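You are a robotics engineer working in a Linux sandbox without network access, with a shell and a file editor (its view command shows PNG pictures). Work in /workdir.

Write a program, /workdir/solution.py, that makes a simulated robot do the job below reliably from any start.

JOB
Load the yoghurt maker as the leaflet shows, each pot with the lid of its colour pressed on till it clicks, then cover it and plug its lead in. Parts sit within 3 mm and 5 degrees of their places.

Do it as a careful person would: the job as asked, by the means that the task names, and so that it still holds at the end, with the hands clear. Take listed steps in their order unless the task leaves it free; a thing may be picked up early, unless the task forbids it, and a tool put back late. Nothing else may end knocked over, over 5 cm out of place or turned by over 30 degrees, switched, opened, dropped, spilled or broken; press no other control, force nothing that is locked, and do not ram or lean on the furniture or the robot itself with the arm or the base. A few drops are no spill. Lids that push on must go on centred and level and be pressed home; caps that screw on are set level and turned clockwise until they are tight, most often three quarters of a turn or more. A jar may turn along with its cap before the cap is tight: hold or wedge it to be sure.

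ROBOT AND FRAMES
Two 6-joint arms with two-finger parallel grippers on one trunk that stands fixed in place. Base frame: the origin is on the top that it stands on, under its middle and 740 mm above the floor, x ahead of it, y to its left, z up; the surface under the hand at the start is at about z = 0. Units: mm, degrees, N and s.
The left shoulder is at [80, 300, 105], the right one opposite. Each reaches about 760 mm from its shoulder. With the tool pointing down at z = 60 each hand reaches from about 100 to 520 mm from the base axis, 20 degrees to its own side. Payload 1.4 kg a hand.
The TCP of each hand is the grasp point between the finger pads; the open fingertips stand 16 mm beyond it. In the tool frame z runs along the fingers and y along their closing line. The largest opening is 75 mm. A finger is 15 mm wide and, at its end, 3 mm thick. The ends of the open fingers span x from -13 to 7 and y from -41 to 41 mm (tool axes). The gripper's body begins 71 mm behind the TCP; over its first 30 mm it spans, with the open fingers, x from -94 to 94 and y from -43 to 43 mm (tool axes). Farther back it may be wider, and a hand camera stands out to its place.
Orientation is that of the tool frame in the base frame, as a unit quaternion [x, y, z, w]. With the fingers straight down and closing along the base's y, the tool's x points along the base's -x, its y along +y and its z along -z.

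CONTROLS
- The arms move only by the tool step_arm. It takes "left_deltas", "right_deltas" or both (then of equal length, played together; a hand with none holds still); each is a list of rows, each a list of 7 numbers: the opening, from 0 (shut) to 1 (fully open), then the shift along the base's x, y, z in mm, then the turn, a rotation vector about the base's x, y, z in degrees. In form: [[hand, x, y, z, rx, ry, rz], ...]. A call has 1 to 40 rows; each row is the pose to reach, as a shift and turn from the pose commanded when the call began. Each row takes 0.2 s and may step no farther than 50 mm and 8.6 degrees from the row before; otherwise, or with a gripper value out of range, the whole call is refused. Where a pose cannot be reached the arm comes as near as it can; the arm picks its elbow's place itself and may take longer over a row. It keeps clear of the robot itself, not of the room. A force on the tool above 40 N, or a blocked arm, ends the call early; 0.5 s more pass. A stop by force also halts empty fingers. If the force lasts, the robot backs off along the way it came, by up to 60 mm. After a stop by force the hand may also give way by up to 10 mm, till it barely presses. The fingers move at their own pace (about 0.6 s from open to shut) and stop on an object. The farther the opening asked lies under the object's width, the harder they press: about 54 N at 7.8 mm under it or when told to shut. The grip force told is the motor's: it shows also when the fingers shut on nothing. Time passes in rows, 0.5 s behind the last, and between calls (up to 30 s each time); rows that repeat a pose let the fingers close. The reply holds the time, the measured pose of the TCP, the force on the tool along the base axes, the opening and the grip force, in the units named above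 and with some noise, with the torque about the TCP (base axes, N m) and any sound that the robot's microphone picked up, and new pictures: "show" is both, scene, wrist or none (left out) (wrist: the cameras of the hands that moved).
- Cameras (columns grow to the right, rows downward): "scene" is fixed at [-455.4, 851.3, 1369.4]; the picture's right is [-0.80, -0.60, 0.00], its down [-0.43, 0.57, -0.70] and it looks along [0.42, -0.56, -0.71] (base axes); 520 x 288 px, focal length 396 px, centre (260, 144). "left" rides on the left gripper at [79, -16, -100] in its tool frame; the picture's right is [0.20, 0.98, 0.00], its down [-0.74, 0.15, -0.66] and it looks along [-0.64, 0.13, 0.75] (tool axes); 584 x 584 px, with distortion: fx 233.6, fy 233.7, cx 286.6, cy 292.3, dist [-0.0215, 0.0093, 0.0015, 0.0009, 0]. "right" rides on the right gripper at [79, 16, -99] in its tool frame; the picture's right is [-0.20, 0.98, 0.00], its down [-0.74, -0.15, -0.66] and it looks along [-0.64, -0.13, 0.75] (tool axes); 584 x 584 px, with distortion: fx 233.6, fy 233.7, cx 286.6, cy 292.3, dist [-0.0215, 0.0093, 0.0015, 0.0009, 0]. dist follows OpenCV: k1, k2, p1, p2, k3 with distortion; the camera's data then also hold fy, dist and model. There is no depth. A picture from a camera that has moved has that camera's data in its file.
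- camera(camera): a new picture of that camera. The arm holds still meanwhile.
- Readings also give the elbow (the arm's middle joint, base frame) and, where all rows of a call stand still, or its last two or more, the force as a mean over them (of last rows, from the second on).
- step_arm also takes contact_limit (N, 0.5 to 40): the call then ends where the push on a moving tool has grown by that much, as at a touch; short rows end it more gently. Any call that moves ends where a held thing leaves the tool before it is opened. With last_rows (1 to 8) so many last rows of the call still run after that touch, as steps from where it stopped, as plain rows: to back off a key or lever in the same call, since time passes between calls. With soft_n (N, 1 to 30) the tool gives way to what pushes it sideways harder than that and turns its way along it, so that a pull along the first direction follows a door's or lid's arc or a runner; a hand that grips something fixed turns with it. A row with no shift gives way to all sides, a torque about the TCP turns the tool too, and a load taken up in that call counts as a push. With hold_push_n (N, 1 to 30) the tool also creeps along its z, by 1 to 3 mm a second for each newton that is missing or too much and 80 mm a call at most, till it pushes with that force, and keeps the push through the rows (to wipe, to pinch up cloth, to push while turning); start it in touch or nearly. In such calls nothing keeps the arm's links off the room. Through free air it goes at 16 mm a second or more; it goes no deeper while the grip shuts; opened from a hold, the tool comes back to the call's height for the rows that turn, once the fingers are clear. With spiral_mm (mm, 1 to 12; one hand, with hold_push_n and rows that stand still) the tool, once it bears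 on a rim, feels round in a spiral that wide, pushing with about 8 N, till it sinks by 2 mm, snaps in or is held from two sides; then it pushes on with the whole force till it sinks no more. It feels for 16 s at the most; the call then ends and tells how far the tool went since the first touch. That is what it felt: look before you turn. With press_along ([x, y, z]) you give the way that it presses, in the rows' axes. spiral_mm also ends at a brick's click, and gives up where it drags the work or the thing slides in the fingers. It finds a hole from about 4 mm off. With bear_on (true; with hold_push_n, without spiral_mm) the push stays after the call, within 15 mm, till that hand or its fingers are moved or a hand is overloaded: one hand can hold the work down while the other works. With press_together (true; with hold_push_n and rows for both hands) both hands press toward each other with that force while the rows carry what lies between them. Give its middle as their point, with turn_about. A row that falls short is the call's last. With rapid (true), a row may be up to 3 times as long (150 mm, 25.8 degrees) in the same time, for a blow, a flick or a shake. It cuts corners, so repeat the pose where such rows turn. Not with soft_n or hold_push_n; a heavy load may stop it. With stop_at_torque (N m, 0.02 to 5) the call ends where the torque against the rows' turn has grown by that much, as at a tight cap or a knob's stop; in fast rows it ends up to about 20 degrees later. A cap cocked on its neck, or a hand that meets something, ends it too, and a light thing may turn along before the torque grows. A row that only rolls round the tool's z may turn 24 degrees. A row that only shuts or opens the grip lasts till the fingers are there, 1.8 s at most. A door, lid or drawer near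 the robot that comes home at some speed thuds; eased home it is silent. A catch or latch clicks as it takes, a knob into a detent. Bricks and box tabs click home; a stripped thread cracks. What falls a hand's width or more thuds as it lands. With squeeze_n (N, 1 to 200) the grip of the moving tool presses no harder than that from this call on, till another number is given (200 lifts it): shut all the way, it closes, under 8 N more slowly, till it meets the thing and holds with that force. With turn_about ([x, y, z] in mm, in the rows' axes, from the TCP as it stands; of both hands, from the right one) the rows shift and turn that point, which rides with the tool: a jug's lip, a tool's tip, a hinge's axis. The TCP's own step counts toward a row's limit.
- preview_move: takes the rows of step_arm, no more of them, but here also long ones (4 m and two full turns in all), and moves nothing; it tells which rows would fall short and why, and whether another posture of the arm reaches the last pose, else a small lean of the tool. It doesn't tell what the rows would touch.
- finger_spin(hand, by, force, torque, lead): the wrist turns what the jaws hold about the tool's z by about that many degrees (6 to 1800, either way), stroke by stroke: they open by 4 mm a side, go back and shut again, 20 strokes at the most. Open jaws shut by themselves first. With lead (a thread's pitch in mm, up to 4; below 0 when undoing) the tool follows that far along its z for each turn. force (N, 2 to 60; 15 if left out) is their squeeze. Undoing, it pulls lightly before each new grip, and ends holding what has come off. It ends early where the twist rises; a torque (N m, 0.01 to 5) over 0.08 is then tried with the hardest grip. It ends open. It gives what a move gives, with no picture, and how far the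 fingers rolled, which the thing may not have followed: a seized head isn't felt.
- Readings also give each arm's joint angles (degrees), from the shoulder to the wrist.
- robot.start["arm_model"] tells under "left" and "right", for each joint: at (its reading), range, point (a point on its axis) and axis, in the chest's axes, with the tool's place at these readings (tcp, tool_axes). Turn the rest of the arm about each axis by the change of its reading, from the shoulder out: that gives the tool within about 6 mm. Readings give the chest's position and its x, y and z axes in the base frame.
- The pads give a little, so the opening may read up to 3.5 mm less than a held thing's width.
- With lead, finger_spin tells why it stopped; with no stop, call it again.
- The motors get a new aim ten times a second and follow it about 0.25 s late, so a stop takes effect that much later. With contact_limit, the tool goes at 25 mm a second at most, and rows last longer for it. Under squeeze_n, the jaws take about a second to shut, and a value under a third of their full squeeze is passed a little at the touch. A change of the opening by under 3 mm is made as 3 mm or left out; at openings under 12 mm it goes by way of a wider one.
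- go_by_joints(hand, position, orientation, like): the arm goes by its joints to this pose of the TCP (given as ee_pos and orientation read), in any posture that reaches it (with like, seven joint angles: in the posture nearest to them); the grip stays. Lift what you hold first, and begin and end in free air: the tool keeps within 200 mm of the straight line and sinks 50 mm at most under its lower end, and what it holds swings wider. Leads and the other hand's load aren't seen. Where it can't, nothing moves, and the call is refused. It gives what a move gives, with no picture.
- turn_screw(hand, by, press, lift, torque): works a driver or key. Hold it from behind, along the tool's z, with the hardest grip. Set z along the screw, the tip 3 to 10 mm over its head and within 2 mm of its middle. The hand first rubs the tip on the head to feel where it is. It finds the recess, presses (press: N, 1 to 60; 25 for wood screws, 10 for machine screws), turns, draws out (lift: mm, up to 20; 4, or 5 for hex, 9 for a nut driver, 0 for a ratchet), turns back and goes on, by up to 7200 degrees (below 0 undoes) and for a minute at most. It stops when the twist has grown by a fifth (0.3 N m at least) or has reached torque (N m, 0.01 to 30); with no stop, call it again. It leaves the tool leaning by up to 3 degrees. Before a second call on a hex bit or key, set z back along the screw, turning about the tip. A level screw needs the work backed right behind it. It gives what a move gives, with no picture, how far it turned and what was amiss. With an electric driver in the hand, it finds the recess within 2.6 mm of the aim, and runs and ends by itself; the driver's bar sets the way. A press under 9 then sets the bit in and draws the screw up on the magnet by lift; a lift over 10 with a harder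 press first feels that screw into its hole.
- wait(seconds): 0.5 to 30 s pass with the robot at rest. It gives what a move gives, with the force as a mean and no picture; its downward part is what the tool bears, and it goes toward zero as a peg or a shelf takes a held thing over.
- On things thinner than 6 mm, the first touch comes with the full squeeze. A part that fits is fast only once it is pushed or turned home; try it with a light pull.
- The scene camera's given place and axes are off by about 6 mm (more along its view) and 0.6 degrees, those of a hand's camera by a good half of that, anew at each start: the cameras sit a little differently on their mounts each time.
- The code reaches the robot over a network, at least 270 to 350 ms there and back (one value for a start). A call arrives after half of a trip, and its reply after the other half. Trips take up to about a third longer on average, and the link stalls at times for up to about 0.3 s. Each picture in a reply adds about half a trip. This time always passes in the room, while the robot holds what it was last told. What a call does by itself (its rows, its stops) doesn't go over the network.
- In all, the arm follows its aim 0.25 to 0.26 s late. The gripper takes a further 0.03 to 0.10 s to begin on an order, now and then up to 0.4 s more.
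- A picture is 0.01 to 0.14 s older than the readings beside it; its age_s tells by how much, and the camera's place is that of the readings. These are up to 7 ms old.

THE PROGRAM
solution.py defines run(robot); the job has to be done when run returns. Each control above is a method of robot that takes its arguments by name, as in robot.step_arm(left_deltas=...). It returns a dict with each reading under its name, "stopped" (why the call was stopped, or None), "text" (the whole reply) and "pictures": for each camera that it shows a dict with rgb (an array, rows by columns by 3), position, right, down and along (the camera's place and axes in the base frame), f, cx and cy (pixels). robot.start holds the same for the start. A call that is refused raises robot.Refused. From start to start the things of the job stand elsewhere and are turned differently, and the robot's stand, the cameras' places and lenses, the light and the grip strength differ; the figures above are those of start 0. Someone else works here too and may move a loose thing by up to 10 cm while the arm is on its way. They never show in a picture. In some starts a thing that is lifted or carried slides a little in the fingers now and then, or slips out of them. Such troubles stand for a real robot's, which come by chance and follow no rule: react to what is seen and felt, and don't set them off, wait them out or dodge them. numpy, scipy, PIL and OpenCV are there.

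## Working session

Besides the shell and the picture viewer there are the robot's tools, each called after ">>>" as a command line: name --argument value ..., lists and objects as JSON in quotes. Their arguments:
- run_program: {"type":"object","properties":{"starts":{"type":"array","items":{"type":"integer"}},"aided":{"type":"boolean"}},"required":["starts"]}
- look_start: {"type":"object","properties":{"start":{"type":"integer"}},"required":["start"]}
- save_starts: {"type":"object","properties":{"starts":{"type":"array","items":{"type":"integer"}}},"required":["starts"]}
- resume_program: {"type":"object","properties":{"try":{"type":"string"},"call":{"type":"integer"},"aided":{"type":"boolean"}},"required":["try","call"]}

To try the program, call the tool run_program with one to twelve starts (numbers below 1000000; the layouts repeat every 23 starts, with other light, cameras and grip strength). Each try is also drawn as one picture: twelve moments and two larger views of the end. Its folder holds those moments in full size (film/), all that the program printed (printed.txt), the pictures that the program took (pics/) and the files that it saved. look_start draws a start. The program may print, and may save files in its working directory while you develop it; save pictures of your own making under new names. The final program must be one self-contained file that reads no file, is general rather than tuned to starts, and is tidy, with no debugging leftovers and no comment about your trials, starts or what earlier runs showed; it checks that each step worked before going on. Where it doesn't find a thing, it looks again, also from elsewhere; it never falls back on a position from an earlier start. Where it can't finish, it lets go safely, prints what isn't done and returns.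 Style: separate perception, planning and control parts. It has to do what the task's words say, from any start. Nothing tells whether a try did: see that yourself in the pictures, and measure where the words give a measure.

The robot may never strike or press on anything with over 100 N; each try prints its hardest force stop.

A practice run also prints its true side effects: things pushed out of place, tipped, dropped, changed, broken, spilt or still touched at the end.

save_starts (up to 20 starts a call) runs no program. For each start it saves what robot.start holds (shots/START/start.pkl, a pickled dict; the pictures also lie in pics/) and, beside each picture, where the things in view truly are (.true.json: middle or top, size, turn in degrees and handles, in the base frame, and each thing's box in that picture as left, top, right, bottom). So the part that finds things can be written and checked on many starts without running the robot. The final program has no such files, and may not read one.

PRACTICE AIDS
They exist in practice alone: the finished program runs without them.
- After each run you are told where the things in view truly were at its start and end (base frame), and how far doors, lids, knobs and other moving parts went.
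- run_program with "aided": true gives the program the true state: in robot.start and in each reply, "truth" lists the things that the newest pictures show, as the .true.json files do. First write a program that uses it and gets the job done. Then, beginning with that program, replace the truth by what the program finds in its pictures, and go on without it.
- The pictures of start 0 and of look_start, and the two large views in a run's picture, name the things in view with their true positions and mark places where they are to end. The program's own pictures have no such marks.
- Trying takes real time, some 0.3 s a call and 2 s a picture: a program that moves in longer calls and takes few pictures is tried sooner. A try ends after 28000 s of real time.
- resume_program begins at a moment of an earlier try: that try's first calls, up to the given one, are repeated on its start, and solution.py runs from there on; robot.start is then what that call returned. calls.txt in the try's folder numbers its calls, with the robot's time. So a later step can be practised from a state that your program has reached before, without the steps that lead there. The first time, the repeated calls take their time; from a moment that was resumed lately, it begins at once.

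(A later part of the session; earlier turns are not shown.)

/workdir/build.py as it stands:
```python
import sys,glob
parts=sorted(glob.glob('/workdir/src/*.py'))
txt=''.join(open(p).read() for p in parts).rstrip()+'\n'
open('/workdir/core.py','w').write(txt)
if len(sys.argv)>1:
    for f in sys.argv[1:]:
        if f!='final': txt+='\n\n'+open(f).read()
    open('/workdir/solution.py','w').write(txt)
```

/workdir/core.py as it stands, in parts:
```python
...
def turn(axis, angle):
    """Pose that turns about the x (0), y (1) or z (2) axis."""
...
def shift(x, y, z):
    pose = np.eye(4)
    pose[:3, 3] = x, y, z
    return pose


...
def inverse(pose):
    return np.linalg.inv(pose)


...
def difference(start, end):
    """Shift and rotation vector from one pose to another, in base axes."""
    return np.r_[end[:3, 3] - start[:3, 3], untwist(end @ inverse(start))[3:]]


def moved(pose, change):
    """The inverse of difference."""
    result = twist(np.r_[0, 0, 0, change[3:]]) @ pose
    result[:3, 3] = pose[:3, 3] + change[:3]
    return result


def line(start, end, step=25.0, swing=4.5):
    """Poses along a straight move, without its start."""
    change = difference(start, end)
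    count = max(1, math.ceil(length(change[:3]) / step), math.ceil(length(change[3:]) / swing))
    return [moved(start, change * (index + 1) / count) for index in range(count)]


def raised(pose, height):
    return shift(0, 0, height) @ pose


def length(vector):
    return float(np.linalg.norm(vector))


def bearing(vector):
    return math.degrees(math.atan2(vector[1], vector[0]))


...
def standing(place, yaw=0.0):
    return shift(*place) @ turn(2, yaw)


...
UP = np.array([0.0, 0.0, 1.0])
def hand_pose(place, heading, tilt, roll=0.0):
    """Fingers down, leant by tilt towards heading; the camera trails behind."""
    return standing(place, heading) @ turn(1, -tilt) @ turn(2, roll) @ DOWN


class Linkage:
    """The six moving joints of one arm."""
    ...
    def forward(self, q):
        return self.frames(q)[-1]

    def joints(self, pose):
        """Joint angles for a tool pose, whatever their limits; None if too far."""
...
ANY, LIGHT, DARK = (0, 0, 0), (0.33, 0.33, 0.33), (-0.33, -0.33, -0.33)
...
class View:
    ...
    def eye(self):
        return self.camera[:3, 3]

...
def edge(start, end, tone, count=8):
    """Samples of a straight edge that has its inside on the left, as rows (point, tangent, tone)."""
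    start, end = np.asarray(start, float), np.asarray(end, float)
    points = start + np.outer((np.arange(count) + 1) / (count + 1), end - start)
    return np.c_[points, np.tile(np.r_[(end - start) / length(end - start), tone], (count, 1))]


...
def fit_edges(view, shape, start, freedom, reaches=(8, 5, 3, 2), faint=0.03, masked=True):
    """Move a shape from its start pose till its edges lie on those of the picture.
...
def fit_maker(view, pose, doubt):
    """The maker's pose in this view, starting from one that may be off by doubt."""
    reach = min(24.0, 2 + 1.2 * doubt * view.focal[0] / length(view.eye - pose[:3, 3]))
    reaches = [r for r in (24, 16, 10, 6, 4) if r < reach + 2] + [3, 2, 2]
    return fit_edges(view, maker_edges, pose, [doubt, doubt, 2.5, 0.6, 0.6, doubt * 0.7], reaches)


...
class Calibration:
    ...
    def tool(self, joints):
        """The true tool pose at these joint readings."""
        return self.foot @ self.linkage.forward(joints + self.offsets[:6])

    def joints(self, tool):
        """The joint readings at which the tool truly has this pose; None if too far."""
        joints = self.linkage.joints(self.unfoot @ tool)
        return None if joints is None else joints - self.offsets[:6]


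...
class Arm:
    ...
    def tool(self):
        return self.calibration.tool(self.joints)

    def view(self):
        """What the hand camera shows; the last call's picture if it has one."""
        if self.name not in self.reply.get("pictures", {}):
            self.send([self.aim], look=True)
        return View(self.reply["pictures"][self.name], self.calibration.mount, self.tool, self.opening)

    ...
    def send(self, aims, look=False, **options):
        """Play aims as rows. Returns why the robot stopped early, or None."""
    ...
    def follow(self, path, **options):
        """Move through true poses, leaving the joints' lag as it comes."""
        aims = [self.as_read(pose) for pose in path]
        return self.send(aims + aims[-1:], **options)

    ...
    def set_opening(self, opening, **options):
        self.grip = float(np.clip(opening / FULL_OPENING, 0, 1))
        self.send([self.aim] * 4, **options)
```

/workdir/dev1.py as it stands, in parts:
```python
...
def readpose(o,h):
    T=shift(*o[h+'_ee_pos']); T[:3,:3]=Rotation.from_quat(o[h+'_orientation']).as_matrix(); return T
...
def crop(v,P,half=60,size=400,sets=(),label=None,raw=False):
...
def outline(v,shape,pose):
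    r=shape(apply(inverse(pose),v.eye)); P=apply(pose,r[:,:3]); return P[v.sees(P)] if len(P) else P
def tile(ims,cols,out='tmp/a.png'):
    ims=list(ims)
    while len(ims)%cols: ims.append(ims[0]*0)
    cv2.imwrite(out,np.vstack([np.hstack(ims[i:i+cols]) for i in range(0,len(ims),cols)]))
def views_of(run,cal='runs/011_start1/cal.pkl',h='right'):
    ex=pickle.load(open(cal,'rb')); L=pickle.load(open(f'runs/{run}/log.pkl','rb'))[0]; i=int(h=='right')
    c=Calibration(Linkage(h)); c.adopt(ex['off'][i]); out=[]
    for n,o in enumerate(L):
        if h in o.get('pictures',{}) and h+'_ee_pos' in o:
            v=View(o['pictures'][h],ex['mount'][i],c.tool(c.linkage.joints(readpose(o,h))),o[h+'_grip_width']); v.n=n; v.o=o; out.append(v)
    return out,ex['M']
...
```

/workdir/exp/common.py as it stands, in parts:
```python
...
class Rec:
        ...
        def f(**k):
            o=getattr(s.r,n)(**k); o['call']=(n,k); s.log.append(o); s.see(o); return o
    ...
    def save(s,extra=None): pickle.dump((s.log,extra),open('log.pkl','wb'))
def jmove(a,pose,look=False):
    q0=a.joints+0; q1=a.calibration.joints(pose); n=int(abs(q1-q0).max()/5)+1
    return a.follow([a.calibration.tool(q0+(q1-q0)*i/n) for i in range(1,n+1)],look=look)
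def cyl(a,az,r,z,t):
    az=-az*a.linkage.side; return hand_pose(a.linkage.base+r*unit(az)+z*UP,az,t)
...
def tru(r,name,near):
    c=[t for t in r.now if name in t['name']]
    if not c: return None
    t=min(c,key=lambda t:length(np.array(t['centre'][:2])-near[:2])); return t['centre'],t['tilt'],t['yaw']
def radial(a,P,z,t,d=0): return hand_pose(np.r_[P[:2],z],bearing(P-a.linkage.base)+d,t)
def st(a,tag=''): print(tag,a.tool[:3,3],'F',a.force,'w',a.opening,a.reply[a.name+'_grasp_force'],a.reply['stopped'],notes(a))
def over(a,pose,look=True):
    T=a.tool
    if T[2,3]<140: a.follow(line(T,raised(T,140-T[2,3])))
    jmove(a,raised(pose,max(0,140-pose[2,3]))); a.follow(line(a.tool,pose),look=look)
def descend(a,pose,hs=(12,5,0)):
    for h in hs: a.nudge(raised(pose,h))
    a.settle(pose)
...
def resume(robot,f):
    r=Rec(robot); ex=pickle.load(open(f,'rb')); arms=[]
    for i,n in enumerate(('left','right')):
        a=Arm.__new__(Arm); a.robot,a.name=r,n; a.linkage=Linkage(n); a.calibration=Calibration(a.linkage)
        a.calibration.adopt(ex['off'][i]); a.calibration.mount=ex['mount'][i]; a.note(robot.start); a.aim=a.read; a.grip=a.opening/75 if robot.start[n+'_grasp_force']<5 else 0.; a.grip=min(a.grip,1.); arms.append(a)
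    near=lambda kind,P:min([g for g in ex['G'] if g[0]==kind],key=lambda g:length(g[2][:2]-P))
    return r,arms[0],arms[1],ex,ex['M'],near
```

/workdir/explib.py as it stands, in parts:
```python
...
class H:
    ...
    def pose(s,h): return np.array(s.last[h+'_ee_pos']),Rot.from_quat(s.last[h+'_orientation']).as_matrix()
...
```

View /workdir/tmp/a.png

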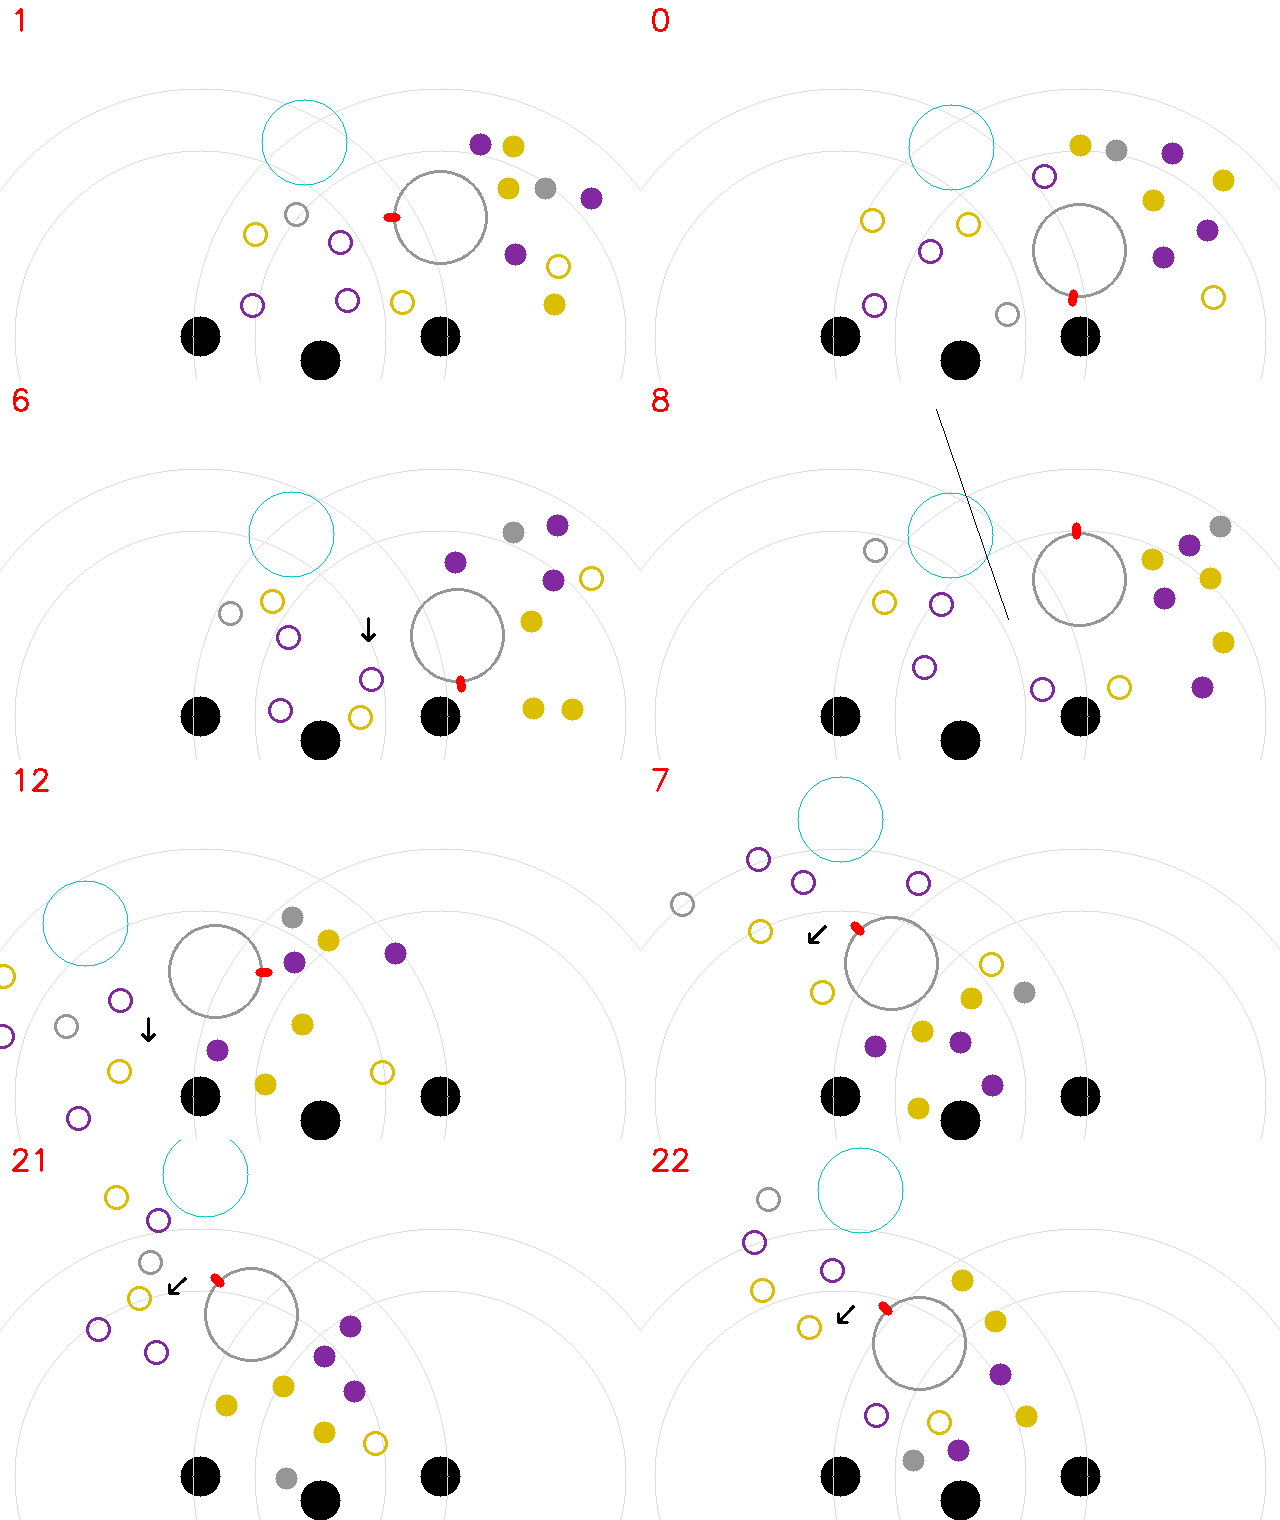

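```bash
cd /workdir; cat > tmp/k1.py <<'E'
from dev1 import *
def jac(k,q):
    T=k.forward(q); return np.stack([difference(T,k.forward(q+e*.01))/.01 for e in np.eye(6)],1)*np.r_[[180/np.pi/1000]*3,[1]*3][:,None]
for run in ('010_start1','011_start1','007_start6','007_start21'):
    L=pickle.load(open(f'runs/{run}/log.pkl','rb')); L=L[0] if isinstance(L,tuple) else L
    for h in ('right',):
        k=Linkage(h); C=readpose(L[0],h); X=[];Y=[]
        for o in L[1:]:
            if 'call' not in o or h+'_deltas' not in o['call'][1]: continue
            if o['stopped'] or 'out of reach' in o['text']: break
            C=moved(C,np.array(o['call'][1][h+'_deltas'][-1][1:])); q=k.joints(readpose(o,h))
            W=np.r_[o[h+'_ft_force'],o[h+'_wrist_torque']]; X.append(np.radians(k.joints(C)-q)); Y.append(jac(k,q).T@W)
        X=np.array(X);Y=np.array(Y); print(run,len(X))
        if len(X)<3: continue
        for i in range(6):
            p=np.polyfit(X[:,i],Y[:,i],1); print('  j',i+1,'K %.1f off %.2f'%tuple(p),'lag sd deg %.2f'%np.degrees(X[:,i].std()),'res %.3f'%(Y[:,i]-np.polyval(p,X[:,i])).std(),'tau sd %.3f'%Y[:,i].std())
E
./py tmp/k1.py
```

```text
010_start1 23
  j 1 K 23.0 off -0.02 lag sd deg 0.12 res 0.136 tau sd 0.145
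  j 2 K -55.3 off 0.10 lag sd deg 0.19 res 0.326 tau sd 0.371
  j 3 K -68.7 off 0.06 lag sd deg 0.23 res 0.509 tau sd 0.579
  j 4 K 6.7 off 0.04 lag sd deg 0.54 res 0.252 tau sd 0.260
  j 5 K -7.1 off -0.00 lag sd deg 0.26 res 0.085 tau sd 0.091
  j 6 K -2.1 off 0.00 lag sd deg 0.43 res 0.034 tau sd 0.037
011_start1 36
  j 1 K -16.9 off 0.03 lag sd deg 0.13 res 0.114 tau sd 0.121
  j 2 K -178.5 off 0.21 lag sd deg 0.28 res 1.005 tau sd 1.338
  j 3 K -197.6 off -0.21 lag sd deg 0.25 res 0.906 tau sd 1.248
  j 4 K -1.9 off 0.03 lag sd deg 0.64 res 0.282 tau sd 0.283
  j 5 K -5.6 off -0.01 lag sd deg 0.28 res 0.076 tau sd 0.080
  j 6 K -2.3 off 0.01 lag sd deg 0.37 res 0.033 tau sd 0.036
007_start6 0
007_start21 0
```

```bash
cd /workdir; cat > exp/e6.py <<'E'
def run(robot):
    r,L,R,ex,M,near=resume(robot,'/workdir/runs/011_start1/cal.pkl'); K=[]
    try:
        a=L; a.set_opening(0); k=a.linkage
        over(a,cyl(a,15,300,50,20)); a.follow(line(a.tool,cyl(a,15,300,20,20),10))
        def rec(): K.append((k.joints(a.aim),a.joints,np.r_[a.force,a.reply['left_wrist_torque']]))
        for i in range(12):
            a.send([raised(a.aim,-2)]*3); rec()
            if a.force[2]>22: break
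        st(a,'press'); A=a.aim
        for d in ((12,0,0,0,0,0),(25,0,0,0,0,0),(0,0,0,0,0,0),(-12,0,0,0,0,0),(-25,0,0,0,0,0),(0,0,0,0,0,0),(0,12,0,0,0,0),(0,25,0,0,0,0),(0,0,0,0,0,0),(0,-12,0,0,0,0),(0,-25,0,0,0,0),(0,0,0,0,0,0)):
            B=moved(A,np.array(d,float)); s=a.send(line(a.aim,B,4)+[B]*2); rec(); print(d[:2],a.tool[:3,3],a.force,s)
            if s: break
        a.follow(line(a.tool,raised(a.tool,120)))
        a=R; a.set_opening(36)
        over(a,radial(a,M[:3,3],120,5)); f=fit_maker(a.view(),M,5); M=standing(f.pose[:3,3]*[1,1,0],bearing(f.pose[:,0])); print(M[:3,3],f.share)
        G=M@hand_pose([36,0,46],-90,0); descend(a,G,(30,0)); a.set_opening(0,look=True); st(a,'web'); print(tru(r,'maker',M[:3,3]))
        H=inverse(M)@a.tool
        for a0,a1 in ((0,-30),(-30,-70),(-70,-30),(-30,50)):
            a.follow([M@turn(2,x)@H for x in np.linspace(a0,a1,abs(a1-a0)//4)],look=True); st(a,a1); print(tru(r,'maker',M[:3,3]),difference(a.tool,M@turn(2,a1)@H))
        a.set_opening(36); a.follow(line(a.tool,raised(a.tool,90)),look=True); print(tru(r,'maker',M[:3,3]))
    finally: r.save(K)
E
python3 build.py exp/common.py exp/e6.py
```

```text
(no output)
```

>>> resume_program --try "011_start1" --call 15 --aided true

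```text
start 1: the program ran to its end; ended at 127 s after 33 calls; force stops 0; side effects: none; picture: runs/014_start1/film.png
truly, at the start (base frame, mm): yoghurt maker middle [352.0, -292.0, 26.0], turned -90.0 degrees; plain yoghurt pot middle [429.0, -564.0, 32.0], turned 51.0 degrees; damson yoghurt pot middle [263.0, -489.0, 32.0], turned 25.0 degrees; quince yoghurt pot middle [430.0, -472.0, 32.0], turned -16.0 degrees; damson yoghurt pot middle [538.0, -400.0, 32.0], turned -42.0 degrees; quince yoghurt pot middle [140.0, -585.0, 32.0], turned 128.0 degrees; damson yoghurt pot middle [405.0, -678.0, 32.0], turned -62.0 degrees; quince yoghurt pot middle [534.0, -484.0, 32.0], turned 98.0 degrees; clear cover middle [544.0, 38.0, 42.0], turned -92.0 degrees; white pot lid middle [363.0, 59.0, 8.0], turned -93.0 degrees; purple pot lid middle [136.0, 169.0, 8.0], turned -114.0 degrees; yellow pot lid middle [143.0, -206.0, 8.0], turned 25.0 degrees; purple pot lid middle [150.0, -69.0, 8.0], turned -96.0 degrees; yellow pot lid middle [234.0, -595.0, 8.0], turned 26.0 degrees; purple pot lid middle [293.0, -50.0, 8.0], turned -109.0 degrees; yellow pot lid middle [314.0, 162.0, 8.0], turned 149.0 degrees
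truly, at the end (base frame, mm): yoghurt maker middle [365.0, -308.0, 26.0], turned -77.0 degrees; plain yoghurt pot middle [429.0, -564.0, 32.0], turned 51.0 degrees; damson yoghurt pot middle [263.0, -489.0, 32.0], turned 25.0 degrees; quince yoghurt pot middle [430.0, -472.0, 32.0], turned -16.0 degrees; damson yoghurt pot middle [538.0, -400.0, 32.0], turned -42.0 degrees; damson yoghurt pot middle [405.0, -678.0, 32.0], turned -62.0 degrees; quince yoghurt pot middle [534.0, -484.0, 32.0], turned 98.0 degrees; clear cover middle [544.0, 38.0, 42.0], turned -92.0 degrees; white pot lid middle [363.0, 59.0, 8.0], turned -93.0 degrees; purple pot lid middle [136.0, 169.0, 8.0], turned -114.0 degrees; yellow pot lid middle [143.0, -206.0, 8.0], turned 25.0 degrees; purple pot lid middle [150.0, -69.0, 8.0], turned -96.0 degrees; yellow pot lid middle [234.0, -595.0, 8.0], turned 26.0 degrees; purple pot lid middle [293.0, -50.0, 8.0], turned -109.0 degrees; yellow pot lid middle [314.0, 162.0, 8.0], turned 149.0 degrees; lead plug middle [277.0, -120.0, 8.0], turned 90.0 degrees
press [345.7 376.6  18.5] F [-5.6 -1.  24.4] w 0.0 42.9 None []
(12, 0) [346.5 376.1  17.5] [-7.6 -0.8 25.7] None
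(25, 0) [347.6 376.   16.8] [-10.2  -0.3  27.3] None
(0, 0) [345.1 377.7  18.6] [-5.1 -0.8 25.2] None
(-12, 0) [344.4 378.3  19.3] [-1.6 -1.  19.6] None
(-25, 0) [342.9 378.8  20. ] [ 2.9 -1.6  8.8] None
(0, 0) [345.8 376.4  18.9] [-6.  -1.3 22.8] None
(0, 12) [345. 380.  18.] [-6.5 -3.4 23.9] None
(0, 25) [344.7 382.4  18.4] [-5.7 -6.9 24.6] None
(0, 0) [346.  376.4  19.2] [-4.9 -0.7 24.1] None
(0, -12) [346.3 374.4  19.1] [-4.   3.1 19.7] None
(0, -25) [346.5 372.4  19.5] [-3.7  4.8 20.5] None
(0, 0) [345.3 377.5  18.1] [-7.3 -1.2 23.6] None
[ 354.8 -305.5    0. ] 0.8259109311740891
web [ 354.5 -268.8   46.3] F [ 1.  -0.2  4.4] w 20.7 57.3 None []
([352.0, -293.0, 26.0], 0, -90.0)
-30 [ 376.4 -278.    46.4] F [ 0.6  2.6 -0.4] w 21.1 56.8 None []
([367.0, -299.0, 26.0], 0, -107.0) [-3.5  4.4 -0.2  0.1  1.4 -9.5]
-70 [ 400.3 -299.    45.7] F [6.4 0.9 0.6] w 26.3 56.5 None []
([381.0, -314.0, 26.0], 0, -136.0) [-11.1   6.3   0.6   1.8   3.6 -10.8]
-30 [ 394.6 -289.4   45.8] F [ 2.3 -3.9  7.3] w 20.7 57.5 None []
([379.0, -311.0, 26.0], 0, -133.0) [-21.7  15.8   0.4   5.2   4.6   8.7]
50 [ 361.1 -281.5   50.5] F [ 4.7  2.8 12.9] w 31.4 57.5 None []
([367.0, -306.0, 26.0], 0, -85.0) [-34.7  -0.6  -4.3   0.6   9.8  15.4]
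([365.0, -308.0, 26.0], 0, -77.0)
```

```bash
cd /workdir; cat > tmp/k2.py <<'E'
from dev1 import *
def jac(k,q):
    T=k.forward(q); return np.stack([difference(T,k.forward(q+e*.01))/.01 for e in np.eye(6)],1)*np.r_[[180/np.pi/1000]*3,[1]*3][:,None]
L,K=pickle.load(open('runs/014_start1/log.pkl','rb')); k=Linkage('left')
X=np.array([np.radians(c-q) for c,q,w in K]); Y=np.array([-jac(k,q).T@w for c,q,w in K])
for i in range(6):
    p=np.polyfit(X[:,i],Y[:,i],1); print('  j',i+1,'K %.1f off %.2f'%tuple(p),'lag sd deg %.2f'%np.degrees(X[:,i].std()),'res %.3f'%(Y[:,i]-np.polyval(p,X[:,i])).std(),'tau sd %.3f'%Y[:,i].std())
print(np.c_[np.degrees(X),Y][-14:])
k=Linkage('right'); C=readpose(L[0],'right')
for o in L[1:]:
    if 'right_deltas' in o['call'][1]:
        C=moved(C,np.array(o['call'][1]['right_deltas'][-1][1:])); q=k.joints(readpose(o,'right')); print(k.joints(C)-q,-jac(k,q).T@np.r_[o['right_ft_force'],o['right_wrist_torque']])
E
./py tmp/k2.py
```

```text
  j 1 K 145.2 off -0.19 lag sd deg 0.21 res 0.412 tau sd 0.673
  j 2 K 203.6 off 4.54 lag sd deg 0.22 res 0.643 tau sd 1.013
  j 3 K 100.1 off 1.90 lag sd deg 0.15 res 0.461 tau sd 0.526
  j 4 K 18.9 off 0.25 lag sd deg 2.25 res 0.257 tau sd 0.785
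  j 5 K 15.0 off -0.14 lag sd deg 2.07 res 0.085 tau sd 0.550
  j 6 K 7.9 off -0.07 lag sd deg 1.26 res 0.032 tau sd 0.176
[[ 0.09 -0.03  1.2  -2.66  0.27  0.57  0.17  4.62  3.47 -0.35 -0.09 -0.01]
 [ 0.08  0.07  1.34 -3.02  0.25  0.56  0.17  5.98  4.14 -0.74 -0.11 -0.01]
 [ 0.26  0.45  0.92 -5.13 -0.11  0.95  0.36  6.19  3.59 -1.39 -0.23  0.03]
 [ 0.26  0.48  0.86 -7.77 -0.9   1.41  0.67  6.36  2.78 -2.32 -0.5   0.12]
 [ 0.07  0.3   1.1  -2.82 -0.19  0.51  0.19  6.18  4.49 -0.63 -0.17  0.01]
 [ 0.16  0.02  1.17 -0.18  0.79  0.25 -0.16  5.04  4.5   0.29  0.09 -0.01]
 [ 0.12 -0.15  0.9   2.95  1.57 -0.29 -0.63  2.57  3.25  1.01  0.39 -0.13]
 [ 0.14  0.54  0.84 -2.43  0.51  0.8   0.07  5.56  3.66 -0.8  -0.02  0.01]
 [-0.31  0.24  1.06 -3.38  1.94 -0.87 -0.4   5.74  3.43 -1.16  0.34 -0.15]
 [-0.14  0.2   1.12 -4.36  5.28 -2.06 -1.43  5.84  3.28 -1.41  1.26 -0.4 ]
 [ 0.09  0.35  1.18 -2.81  0.49  1.    0.15  5.99  4.38 -0.53 -0.09  0.04]
 [ 0.42  0.32  1.04 -2.   -1.93  2.26  1.15  4.92  3.87 -0.22 -0.81  0.23]
 [ 0.61  0.3   0.89 -1.23 -4.97  3.65  1.53  5.21  4.32  0.01 -1.33  0.44]
 [-0.07  0.34  0.9  -2.5  -0.51 -0.06  0.25  5.64  3.39 -1.11 -0.16  0.01]]
[-0.09 -0.11  0.09  0.22  0.09  0.15] [-0.05 -0.08  0.13  0.14 -0.   -0.04]
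[ 0.39 -0.2  -0.1   1.23  0.33  0.75] [-0.03  0.09 -0.56 -0.62  0.02 -0.01]
[ 0.52 -0.37  0.28  0.2   0.41  0.8 ] [-0.13  0.04  0.1   0.02  0.07 -0.04]
[ 0.19 -0.06  0.17  0.15  0.41  1.44] [ 0.06 -0.02 -0.53 -0.5  -0.08  0.06]
[ 0.37 -0.07  0.3   0.01  0.58  1.81] [-0.27  0.4   0.22 -0.13  0.2  -0.04]
[ 0.37 -0.03  0.23  0.15  0.58  1.8 ] [-0.21  0.3   0.08 -0.2   0.13  0.02]
[0.32 0.06 0.19 0.01 0.7  1.64] [0.04 1.34 1.22 0.09 0.04 0.06]
[-0.34 -0.11  0.41  1.1  -0.03  9.12] [-2.28 -0.38 -0.19 -0.14 -0.03  1.34]
[-0.33 -0.45  0.9   3.43 -1.06 10.54] [-1.88 -0.13  1.38  0.8  -0.4   1.37]
[ 0.79  0.16  0.56  3.5  -5.55 -7.66] [ 2.77  2.44  2.35  0.42 -0.98 -1.33]
[  0.93   0.11   1.37   7.83  -3.27 -14.3 ] [ 1.86  4.46  5.19  1.7  -0.47 -2.48]
[ 0.62  0.22  1.09  6.51 -2.04 -6.35] [ 1.57  4.07  4.71  1.3  -0.69 -1.26]
[ 0.34 -0.23 -0.3   1.27  0.78  1.52] [-0.04 -0.07 -0.19 -0.09  0.02  0.05]
```

```bash
cd /workdir; cat > exp/e7.py <<'E'
def run(robot):
    r,L,R,ex,M,near=resume(robot,'/workdir/runs/011_start1/cal.pkl'); K=[]
    try:
        a=R; a.set_opening(30)
        over(a,radial(a,M[:3,3],120,5)); f=fit_maker(a.view(),M,5); M=standing(f.pose[:3,3]*[1,1,0],bearing(f.pose[:,0])); print(M[:3,3],f.share)
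        G=M@hand_pose([0,0,45],-90,0); descend(a,G,(30,0)); a.set_opening(75,look=True); st(a,'in'); print(tru(r,'maker',M[:3,3]))
        H=inverse(M)@a.tool
        for h in (4,8,12): a.send([raised(a.aim,4)]*4,look=True); st(a,h); print(tru(r,'maker',M[:3,3]))
        M1=raised(M,12)
        for a0,a1 in ((0,-30),(-30,-70),(-70,30),(30,80)):
            a.follow([M1@turn(2,x)@H for x in np.linspace(a0,a1,abs(a1-a0)//4)],look=True); st(a,a1); print(tru(r,'maker',M[:3,3]),difference(a.tool,M1@turn(2,a1)@H))
        a.follow(line(a.aim,M@turn(2,a1)@H,3)[-1:]) if 0 else a.send(line(a.aim,raised(a.aim,-12),3))
        a.set_opening(30); a.follow(line(a.tool,raised(a.tool,90)),look=True); print(tru(r,'maker',M[:3,3]))
    finally: r.save(K)
E
python3 build.py exp/common.py exp/e7.py
```

```text
(no output)
```

>>> resume_program --try "011_start1" --call 15 --aided true

```text
start 1: the program ran to its end; ended at 91 s after 16 calls; force stops 1, the hardest at 40 N; side effects: none; picture: runs/015_start1/film.png
truly, at the start (base frame, mm): yoghurt maker middle [352.0, -292.0, 26.0], turned -90.0 degrees; plain yoghurt pot middle [429.0, -564.0, 32.0], turned 51.0 degrees; damson yoghurt pot middle [263.0, -489.0, 32.0], turned 25.0 degrees; quince yoghurt pot middle [430.0, -472.0, 32.0], turned -16.0 degrees; damson yoghurt pot middle [538.0, -400.0, 32.0], turned -42.0 degrees; quince yoghurt pot middle [140.0, -585.0, 32.0], turned 128.0 degrees; damson yoghurt pot middle [405.0, -678.0, 32.0], turned -62.0 degrees; quince yoghurt pot middle [534.0, -484.0, 32.0], turned 98.0 degrees; clear cover middle [544.0, 38.0, 42.0], turned -92.0 degrees; white pot lid middle [363.0, 59.0, 8.0], turned -93.0 degrees; purple pot lid middle [136.0, 169.0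, 8.0], turned -114.0 degrees; yellow pot lid middle [143.0, -206.0, 8.0], turned 25.0 degrees; purple pot lid middle [150.0, -69.0, 8.0], turned -96.0 degrees; yellow pot lid middle [234.0, -595.0, 8.0], turned 26.0 degrees; purple pot lid middle [293.0, -50.0, 8.0], turned -109.0 degrees; yellow pot lid middle [314.0, 162.0, 8.0], turned 149.0 degrees
truly, at the end (base frame, mm): yoghurt maker middle [362.0, -291.0, 26.0], turned -136.0 degrees; plain yoghurt pot middle [429.0, -564.0, 32.0], turned 51.0 degrees; damson yoghurt pot middle [263.0, -489.0, 32.0], turned 25.0 degrees; quince yoghurt pot middle [430.0, -472.0, 32.0], turned -16.0 degrees; damson yoghurt pot middle [538.0, -400.0, 32.0], turned -42.0 degrees; damson yoghurt pot middle [405.0, -678.0, 32.0], turned -62.0 degrees; quince yoghurt pot middle [534.0, -484.0, 32.0], turned 98.0 degrees; clear cover middle [544.0, 38.0, 42.0], turned -92.0 degrees; white pot lid middle [363.0, 59.0, 8.0], turned -93.0 degrees; purple pot lid middle [136.0, 169.0, 8.0], turned -114.0 degrees; yellow pot lid middle [143.0, -206.0, 8.0], turned 25.0 degrees; purple pot lid middle [150.0, -69.0, 8.0], turned -96.0 degrees; yellow pot lid middle [234.0, -595.0, 8.0], turned 26.0 degrees; purple pot lid middle [293.0, -50.0, 8.0], turned -109.0 degrees; yellow pot lid middle [314.0, 162.0, 8.0], turned 149.0 degrees; lead plug middle [277.0, -120.0, 8.0], turned 90.0 degrees
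[ 355.9 -305.2    0. ] 0.7894736842105263
in [ 353.  -304.6   50.9] F [-0.9  0.8  4.5] w 44.4 0.1 stopped in row 1 (right hand): the force on the tool passed its limit at 40 N (the readings are from after the stop); the commanded pose is now the measured one ['stops so far: 1, the hardest at 40 N', 'stopped in row 1 (right hand): the force on the tool passed its limit at 40 N (the readings are from after the stop); the commanded pose is now the measured one']
([353.0, -293.0, 26.0], 0, -90.0)
4 [ 352.7 -304.6   51.1] F [-3.2  0.1 -5.4] w 44.4 0.1 None ['stops so far: 1, the hardest at 40 N']
([353.0, -293.0, 26.0], 0, -90.0)
8 [ 352.4 -304.8   52.1] F [ -6.9   1.1 -15.9] w 44.4 0.1 None ['stops so far: 1, the hardest at 40 N']
([353.0, -293.0, 26.0], 0, -90.0)
12 [ 357.4 -305.2   53.7] F [ -3.2   0.3 -21.6] w 44.4 0.0 None ['stops so far: 1, the hardest at 40 N']
([358.0, -293.0, 27.0], 1, -90.0)
-30 [ 358.2 -306.2   54.5] F [  2.   -1.1 -15.2] w 45.5 0.1 None ['stops so far: 1, the hardest at 40 N']
([362.0, -294.0, 26.0], 0, -116.0) [-4.5  2.9  8.4  0.6  0.6 -2.4]
-70 [ 357.8 -305.4   59.9] F [-1.4 -4.2  0.2] w 50.0 0.1 None ['stops so far: 1, the hardest at 40 N']
([362.0, -293.0, 26.0], 0, -134.0) [-2.3  3.1  3.   0.7  1.4 -6.5]
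30 [ 344.4 -295.5   62.7] F [0.3 4.  4.1] w 74.7 0.0 None ['stops so far: 1, the hardest at 40 N']
([361.0, -291.0, 26.0], 0, -136.0) [  8.7 -10.7   0.1  -2.6  -2.1   1.7]
80 [ 343.1 -306.9   61.1] F [-0.1  0.3  0.4] w 74.7 0.0 None ['stops so far: 1, the hardest at 40 N']
([361.0, -291.0, 26.0], 0, -136.0) [11.7 -1.   1.8 -0.1 -2.7  1.4]
([362.0, -291.0, 26.0], 0, -136.0)
```

```bash
cd /workdir; cat > exp/e7.py <<'E'
def run(robot):
    r,L,R,ex,M,near=resume(robot,'/workdir/runs/011_start1/cal.pkl'); K=[]
    try:
        a=R; a.set_opening(40)
        over(a,radial(a,M[:3,3],120,5)); f=fit_maker(a.view(),M,5); M=standing(f.pose[:3,3]*[1,1,0],bearing(f.pose[:,0])); print(M[:3,3],f.share)
        G=M@hand_pose([36,-3,45],-90,0); descend(a,G,(30,0)); a.set_opening(0,look=True); st(a,'in'); print(tru(r,'maker',M[:3,3]))
        H=inverse(M)@a.tool
        for h in (5,10,15,20): a.send([raised(a.aim,5)]*4,look=True); st(a,h); print(tru(r,'maker',M[:3,3]))
        M1=raised(M,20)
        for a0,a1 in ((0,-30),(-30,-70),(-70,30),(30,80)):
            a.follow([M1@turn(2,x)@H for x in np.linspace(a0,a1,abs(a1-a0)//4)],look=True); st(a,a1); print(tru(r,'maker',M[:3,3]),difference(a.tool,M1@turn(2,a1)@H))
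        a.send(line(a.aim,raised(a.aim,-20),3)); st(a)
        a.set_opening(40); a.follow(line(a.tool,raised(a.tool,90)),look=True); print(tru(r,'maker',M[:3,3]))
    finally: r.save(K)
E
python3 build.py exp/common.py exp/e7.py
```

```text
(no output)
```

>>> resume_program --try "011_start1" --call 15 --aided true

```text
start 1: the program ran to its end; ended at 94 s after 17 calls; force stops 0; side effects: none; picture: runs/016_start1/film.png
truly, at the start (base frame, mm): yoghurt maker middle [352.0, -292.0, 26.0], turned -90.0 degrees; plain yoghurt pot middle [429.0, -564.0, 32.0], turned 51.0 degrees; damson yoghurt pot middle [263.0, -489.0, 32.0], turned 25.0 degrees; quince yoghurt pot middle [430.0, -472.0, 32.0], turned -16.0 degrees; damson yoghurt pot middle [538.0, -400.0, 32.0], turned -42.0 degrees; quince yoghurt pot middle [140.0, -585.0, 32.0], turned 128.0 degrees; damson yoghurt pot middle [405.0, -678.0, 32.0], turned -62.0 degrees; quince yoghurt pot middle [534.0, -484.0, 32.0], turned 98.0 degrees; clear cover middle [544.0, 38.0, 42.0], turned -92.0 degrees; white pot lid middle [363.0, 59.0, 8.0], turned -93.0 degrees; purple pot lid middle [136.0, 169.0, 8.0], turned -114.0 degrees; yellow pot lid middle [143.0, -206.0, 8.0], turned 25.0 degrees; purple pot lid middle [150.0, -69.0, 8.0], turned -96.0 degrees; yellow pot lid middle [234.0, -595.0, 8.0], turned 26.0 degrees; purple pot lid middle [293.0, -50.0, 8.0], turned -109.0 degrees; yellow pot lid middle [314.0, 162.0, 8.0], turned 149.0 degrees
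truly, at the end (base frame, mm): yoghurt maker middle [334.0, -306.0, 26.0], turned -31.0 degrees; plain yoghurt pot middle [429.0, -564.0, 32.0], turned 51.0 degrees; damson yoghurt pot middle [263.0, -489.0, 32.0], turned 25.0 degrees; quince yoghurt pot middle [430.0, -472.0, 32.0], turned -16.0 degrees; damson yoghurt pot middle [538.0, -400.0, 32.0], turned -42.0 degrees; damson yoghurt pot middle [405.0, -678.0, 32.0], turned -62.0 degrees; quince yoghurt pot middle [534.0, -484.0, 32.0], turned 98.0 degrees; clear cover middle [544.0, 38.0, 42.0], turned -92.0 degrees; white pot lid middle [363.0, 59.0, 8.0], turned -93.0 degrees; purple pot lid middle [136.0, 169.0, 8.0], turned -114.0 degrees; yellow pot lid middle [143.0, -206.0, 8.0], turned 25.0 degrees; purple pot lid middle [150.0, -69.0, 8.0], turned -96.0 degrees; yellow pot lid middle [234.0, -595.0, 8.0], turned 26.0 degrees; purple pot lid middle [293.0, -50.0, 8.0], turned -109.0 degrees; yellow pot lid middle [314.0, 162.0, 8.0], turned 149.0 degrees; lead plug middle [277.0, -120.0, 8.0], turned 90.0 degrees
[ 355.7 -304.6    0. ] 0.8089430894308943
in [ 355.  -268.8   46.8] F [ 1.6 -0.7  7.3] w 20.7 56.8 None []
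([353.0, -293.0, 26.0], 0, -90.0)
5 [ 355.5 -269.    47.8] F [-5.  -1.2 -6.6] w 20.7 57.3 None []
([353.0, -293.0, 26.0], 0, -90.0)
10 [ 355.3 -269.4   48.5] F [ -5.5  -0.9 -17. ] w 20.7 56.8 None []
([353.0, -293.0, 26.0], 0, -90.0)
15 [ 357.3 -269.3   52.7] F [ -4.4  -1.7 -17.9] w 20.7 56.7 None []
([355.0, -293.0, 29.0], 2, -90.0)
20 [ 357.2 -270.3   57.4] F [ -1.4   0.  -15.4] w 20.0 56.8 None []
([356.0, -293.0, 31.0], 4, -91.0)
-30 [ 387.  -284.4   57. ] F [ -2.   -2.9 -19.5] w 19.2 56.6 None []
([376.0, -306.0, 30.0], 3, -116.0) [-14.1  11.2   9.9   2.2   3.   -3.7]
-70 [ 401.6 -307.3   55.1] F [  4.3  -3.8 -14.7] w 18.9 57.1 None []
([377.0, -316.0, 27.0], 1, -155.0) [-12.5  15.6  11.7   4.8   2.3  -4.2]
30 [ 333.8 -273.7   60.7] F [ -0.9  -0.1 -13.6] w 18.1 56.8 None []
([342.0, -296.0, 28.0], 1, -67.0) [ 3.3 -0.3  6.1 -0.3 -1.5  3.1]
80 [ 322.1 -301.1   66.4] F [1.6 1.2 0.8] w 0.0 44.2 stopped in row 12 (right hand): the held thing left the tool; the commanded pose is now the measured one ['stopped in row 12 (right hand): the held thing left the tool; the commanded pose is now the measured one']
([334.0, -306.0, 26.0], 0, -31.0) [-1.8  2.   0.4 -0.3 -0.6  1.7]
 [ 325.1 -303.8   50. ] F [ 0.5 -0.4  6.8] w 0.0 44.4 None []
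([334.0, -306.0, 26.0], 0, -31.0)
```

```bash
cd /workdir
cat >> src/40_shapes.py <<'E'


def crosses_box(eye, points, low, high):
    """Which sight lines through the points meet a box, before or behind them."""
    ray = points - eye
    ray = np.where(np.abs(ray) < 1e-9, 1e-9, ray)
    one, other = (low - eye) / ray, (high - eye) / ray
    return np.minimum(one, other).max(1) < np.maximum(one, other).min(1)


def box_outline(boxes, tone, eye, spacing=3.0):
    """The outline of a group of boxes, each given by two opposite corners."""
    rows = [np.zeros((0, 9))]
    for index, (low, high) in enumerate(boxes):
        for axis in range(3):
            i, j = (axis + 1) % 3, (axis + 2) % 3
            for out_i, out_j in ((-1, -1), (-1, 1), (1, -1), (1, 1)):
                start = np.array(low, float)
                start[i], start[j] = (high if out_i > 0 else low)[i], (high if out_j > 0 else low)[j]
                end = start.copy()
                end[axis] = high[axis]
                faces_i, faces_j = (eye - start)[i] * out_i > 0, (eye - start)[j] * out_j > 0
                if faces_i == faces_j:
                    continue
                if (out_i * out_j > 0) != faces_j:
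                    start, end = end, start
                part = edge(start, end, tone, max(1, int(length(end - start) / spacing) - 1))
                for other in boxes[:index] + boxes[index + 1:]:
                    part = part[~crosses_box(eye, part[:, :3], np.subtract(other[0], 0.7), np.add(other[1], 0.7))]
                rows.append(part)
    return np.vstack(rows)


PLUG_AXIS, PLUG_FRONT, PLUG_TIP = 8.0, 16.0, 27.0
PLUG_BOXES = [((-15.6, -9.6, 0.5), (15.6, 9.6, 15.6)), ((15, -6.8, 4.5), (26.8, 6.8, 11.5)), ((-27, -3.5, 5), (-15, 3.5, 11))]
SOCKET = np.array([133.0, 0.0, 25.0])


def plug_edges(eye, _colour=""):
    return box_outline(PLUG_BOXES, (0, -0.5, -0.5), eye, 2.5)


def socket_edges(_eye):
    """The dark mouth of the socket, about its middle."""
    corners = np.array([[0, -8, -4.5], [0, 8, -4.5], [0, 8, 4.5], [0, -8, 4.5]])
    return np.vstack([edge(corners[k], corners[(k + 1) % 4], DARK, 4 if k % 2 else 7) for k in range(4)])
E
cat > tmp/p3.py <<'E'
from dev1 import *
V,M=views_of('013_start1'); V=V[-7:]
ims=[]
for v in V[:6]:
    f=fit_edges(v,plug_edges,standing([278,-122,0],180),[5,5,.5,0,0,5],(10,6,4,3,2)); print(f.pose[:3,3],bearing(f.pose[:,0]),f.share,f.count)
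    ims.append(crop(v,f.pose[:3,3]+8*UP,55,330,[(outline(v,plug_edges,f.pose),(0,0,255))]))
for v in V[-2:]:
    f=fit_edges(v,socket_edges,M@shift(*SOCKET),[2,5,5,0,0,0],(8,5,3,2)); print(f.pose[:3,3],f.share,f.count)
    ims.append(crop(v,f.pose[:3,3],30,330,[(outline(v,socket_edges,f.pose),(0,0,255))]))
tile(ims,4)
E
./py tmp/p3.py
```

```text
[ 282.58 -117.63    0.03] -178.88522189980537 0.2391304347826087 11
[ 284.84 -123.35    0.05] 179.9544721248479 0.17391304347826086 8
[ 279.88 -115.27    0.04] -178.8029042289403 0.28 14
[ 277.07 -115.72    0.05] 179.1294127414289 0.27450980392156865 14
[ 279.   -122.84   -0.  ] 179.7415466631617 0.5135135135135135 19
[ 276.45 -123.13   -0.01] 177.36093743674658 0.14285714285714285 7
[ 358.02 -172.18   25.79] 1.0 22
[ 358.19 -171.99   25.12] 1.0 22
```

View /workdir/tmp/a.png

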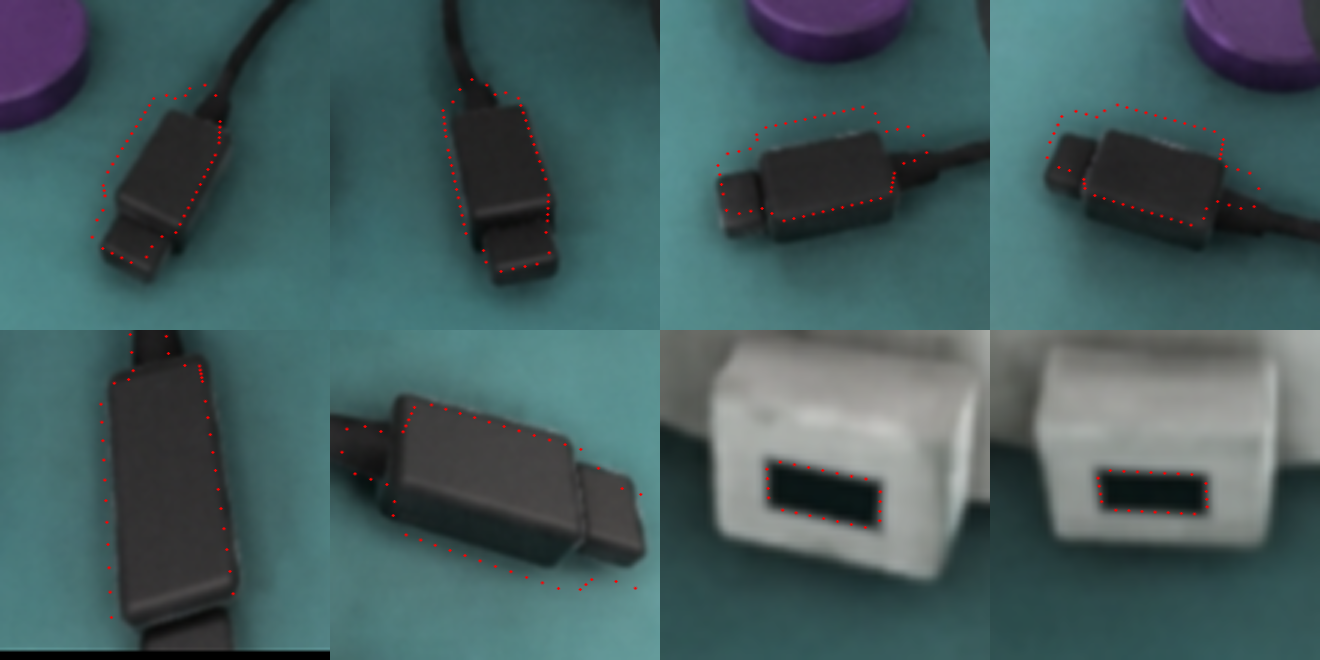

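```bash
cd /workdir; sed -i 's/if (out_i \* out_j > 0) != faces_j:/if (out_i * out_j > 0) != faces_i:/' src/40_shapes.py; ./py tmp/p3.py
```

```text
[ 279.72 -122.75   -0.02] 179.30919982122256 0.7021276595744681 33
[ 281.14 -124.26   -0.16] 178.97969409495008 0.7391304347826086 34
[ 278.79 -121.86   -0.13] 179.35330701338836 0.72 36
[ 279.24 -122.51   -0.08] 179.43806507762073 0.803921568627451 41
[ 281.21 -124.38    0.01] 179.84347457713264 0.7209302325581395 31
[ 279.88 -125.51   -0.24] 179.2561974883973 0.5510204081632653 27
[ 358.02 -172.18   25.79] 1.0 22
[ 358.19 -171.99   25.12] 1.0 22
```

View /workdir/tmp/a.png

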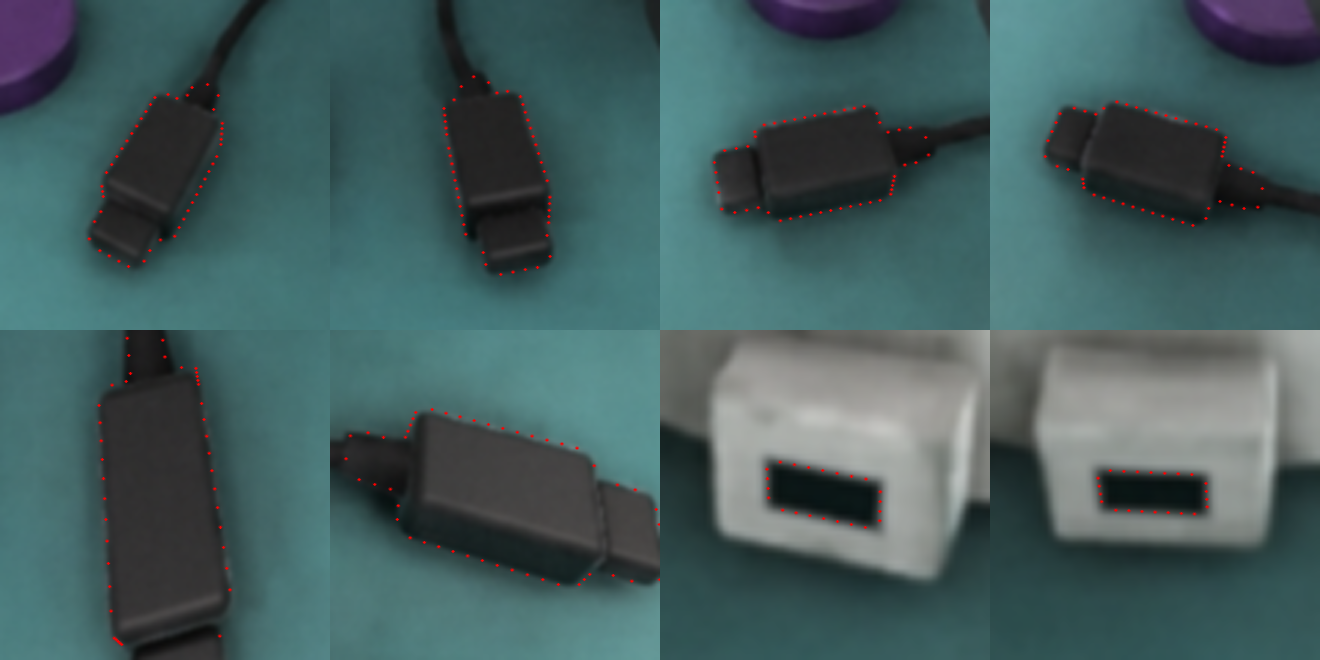

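```bash
cd /workdir; cat >> exp/common.py <<'E'
KJ=np.array([170,200,200,16,14,8.7])
def jac(k,q):
    T=k.forward(q); return np.stack([difference(T,k.forward(q+e*.01))[:3]/.01 for e in np.eye(6)],1)*180/np.pi/1000
def seeplug(a,P):
    f=fit_edges(a.view(),plug_edges,P,[8,8,1.5,0,0,8],(20,14,10,6,4,3,2)); print('plug',f.pose[:3,3],round(bearing(f.pose[:,0]),1),round(f.share,2)); return f.pose
def truplug(r):
    t=tru(r,'plug',np.zeros(2)); return t
E
cat > exp/e8.py <<'E'
def run(robot):
    r,L,R,ex,M,near=resume(robot,'/workdir/runs/011_start1/cal.pkl')
    try:
        a=R; a.set_opening(45); P=standing([279,-123,0],180); H=hand_pose([0,0,21],180,10)
        over(a,raised(P@H,55)); P=seeplug(a,P); descend(a,P@H,(15,0)); a.set_opening(0,look=True); st(a,'grip'); print(truplug(r))
        a.follow(line(a.tool,raised(a.tool,22)),look=True); st(a)
        Q=M@standing([190,0,0],180); a.follow(line(a.tool,raised(Q@H,22),12,4),look=True); st(a,'carried'); print(truplug(r))
        descend(a,Q@H,(8,1)); a.set_opening(45,look=True); print(truplug(r)); a.follow(line(a.tool,raised(a.tool,60)),look=True); print(truplug(r))
        a.follow(line(a.tool,raised(a.tool,60))); jmove(a,cyl(a,-30,250,170,15))
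        a=L; a.set_opening(45); H=hand_pose([-5,0,20],0,35); jmove(a,cyl(a,0,250,170,15))
        over(a,raised(Q@H,45)); Q=seeplug(a,Q); a.follow(line(a.tool,raised(Q@H,15)),look=True); Q=seeplug(a,Q)
        descend(a,Q@H,(6,0)); a.set_opening(0,look=True); st(a,'grip'); print(truplug(r))
    finally: r.save(ex)
E
python3 build.py exp/common.py exp/e8.py
```

```text
(no output)
```

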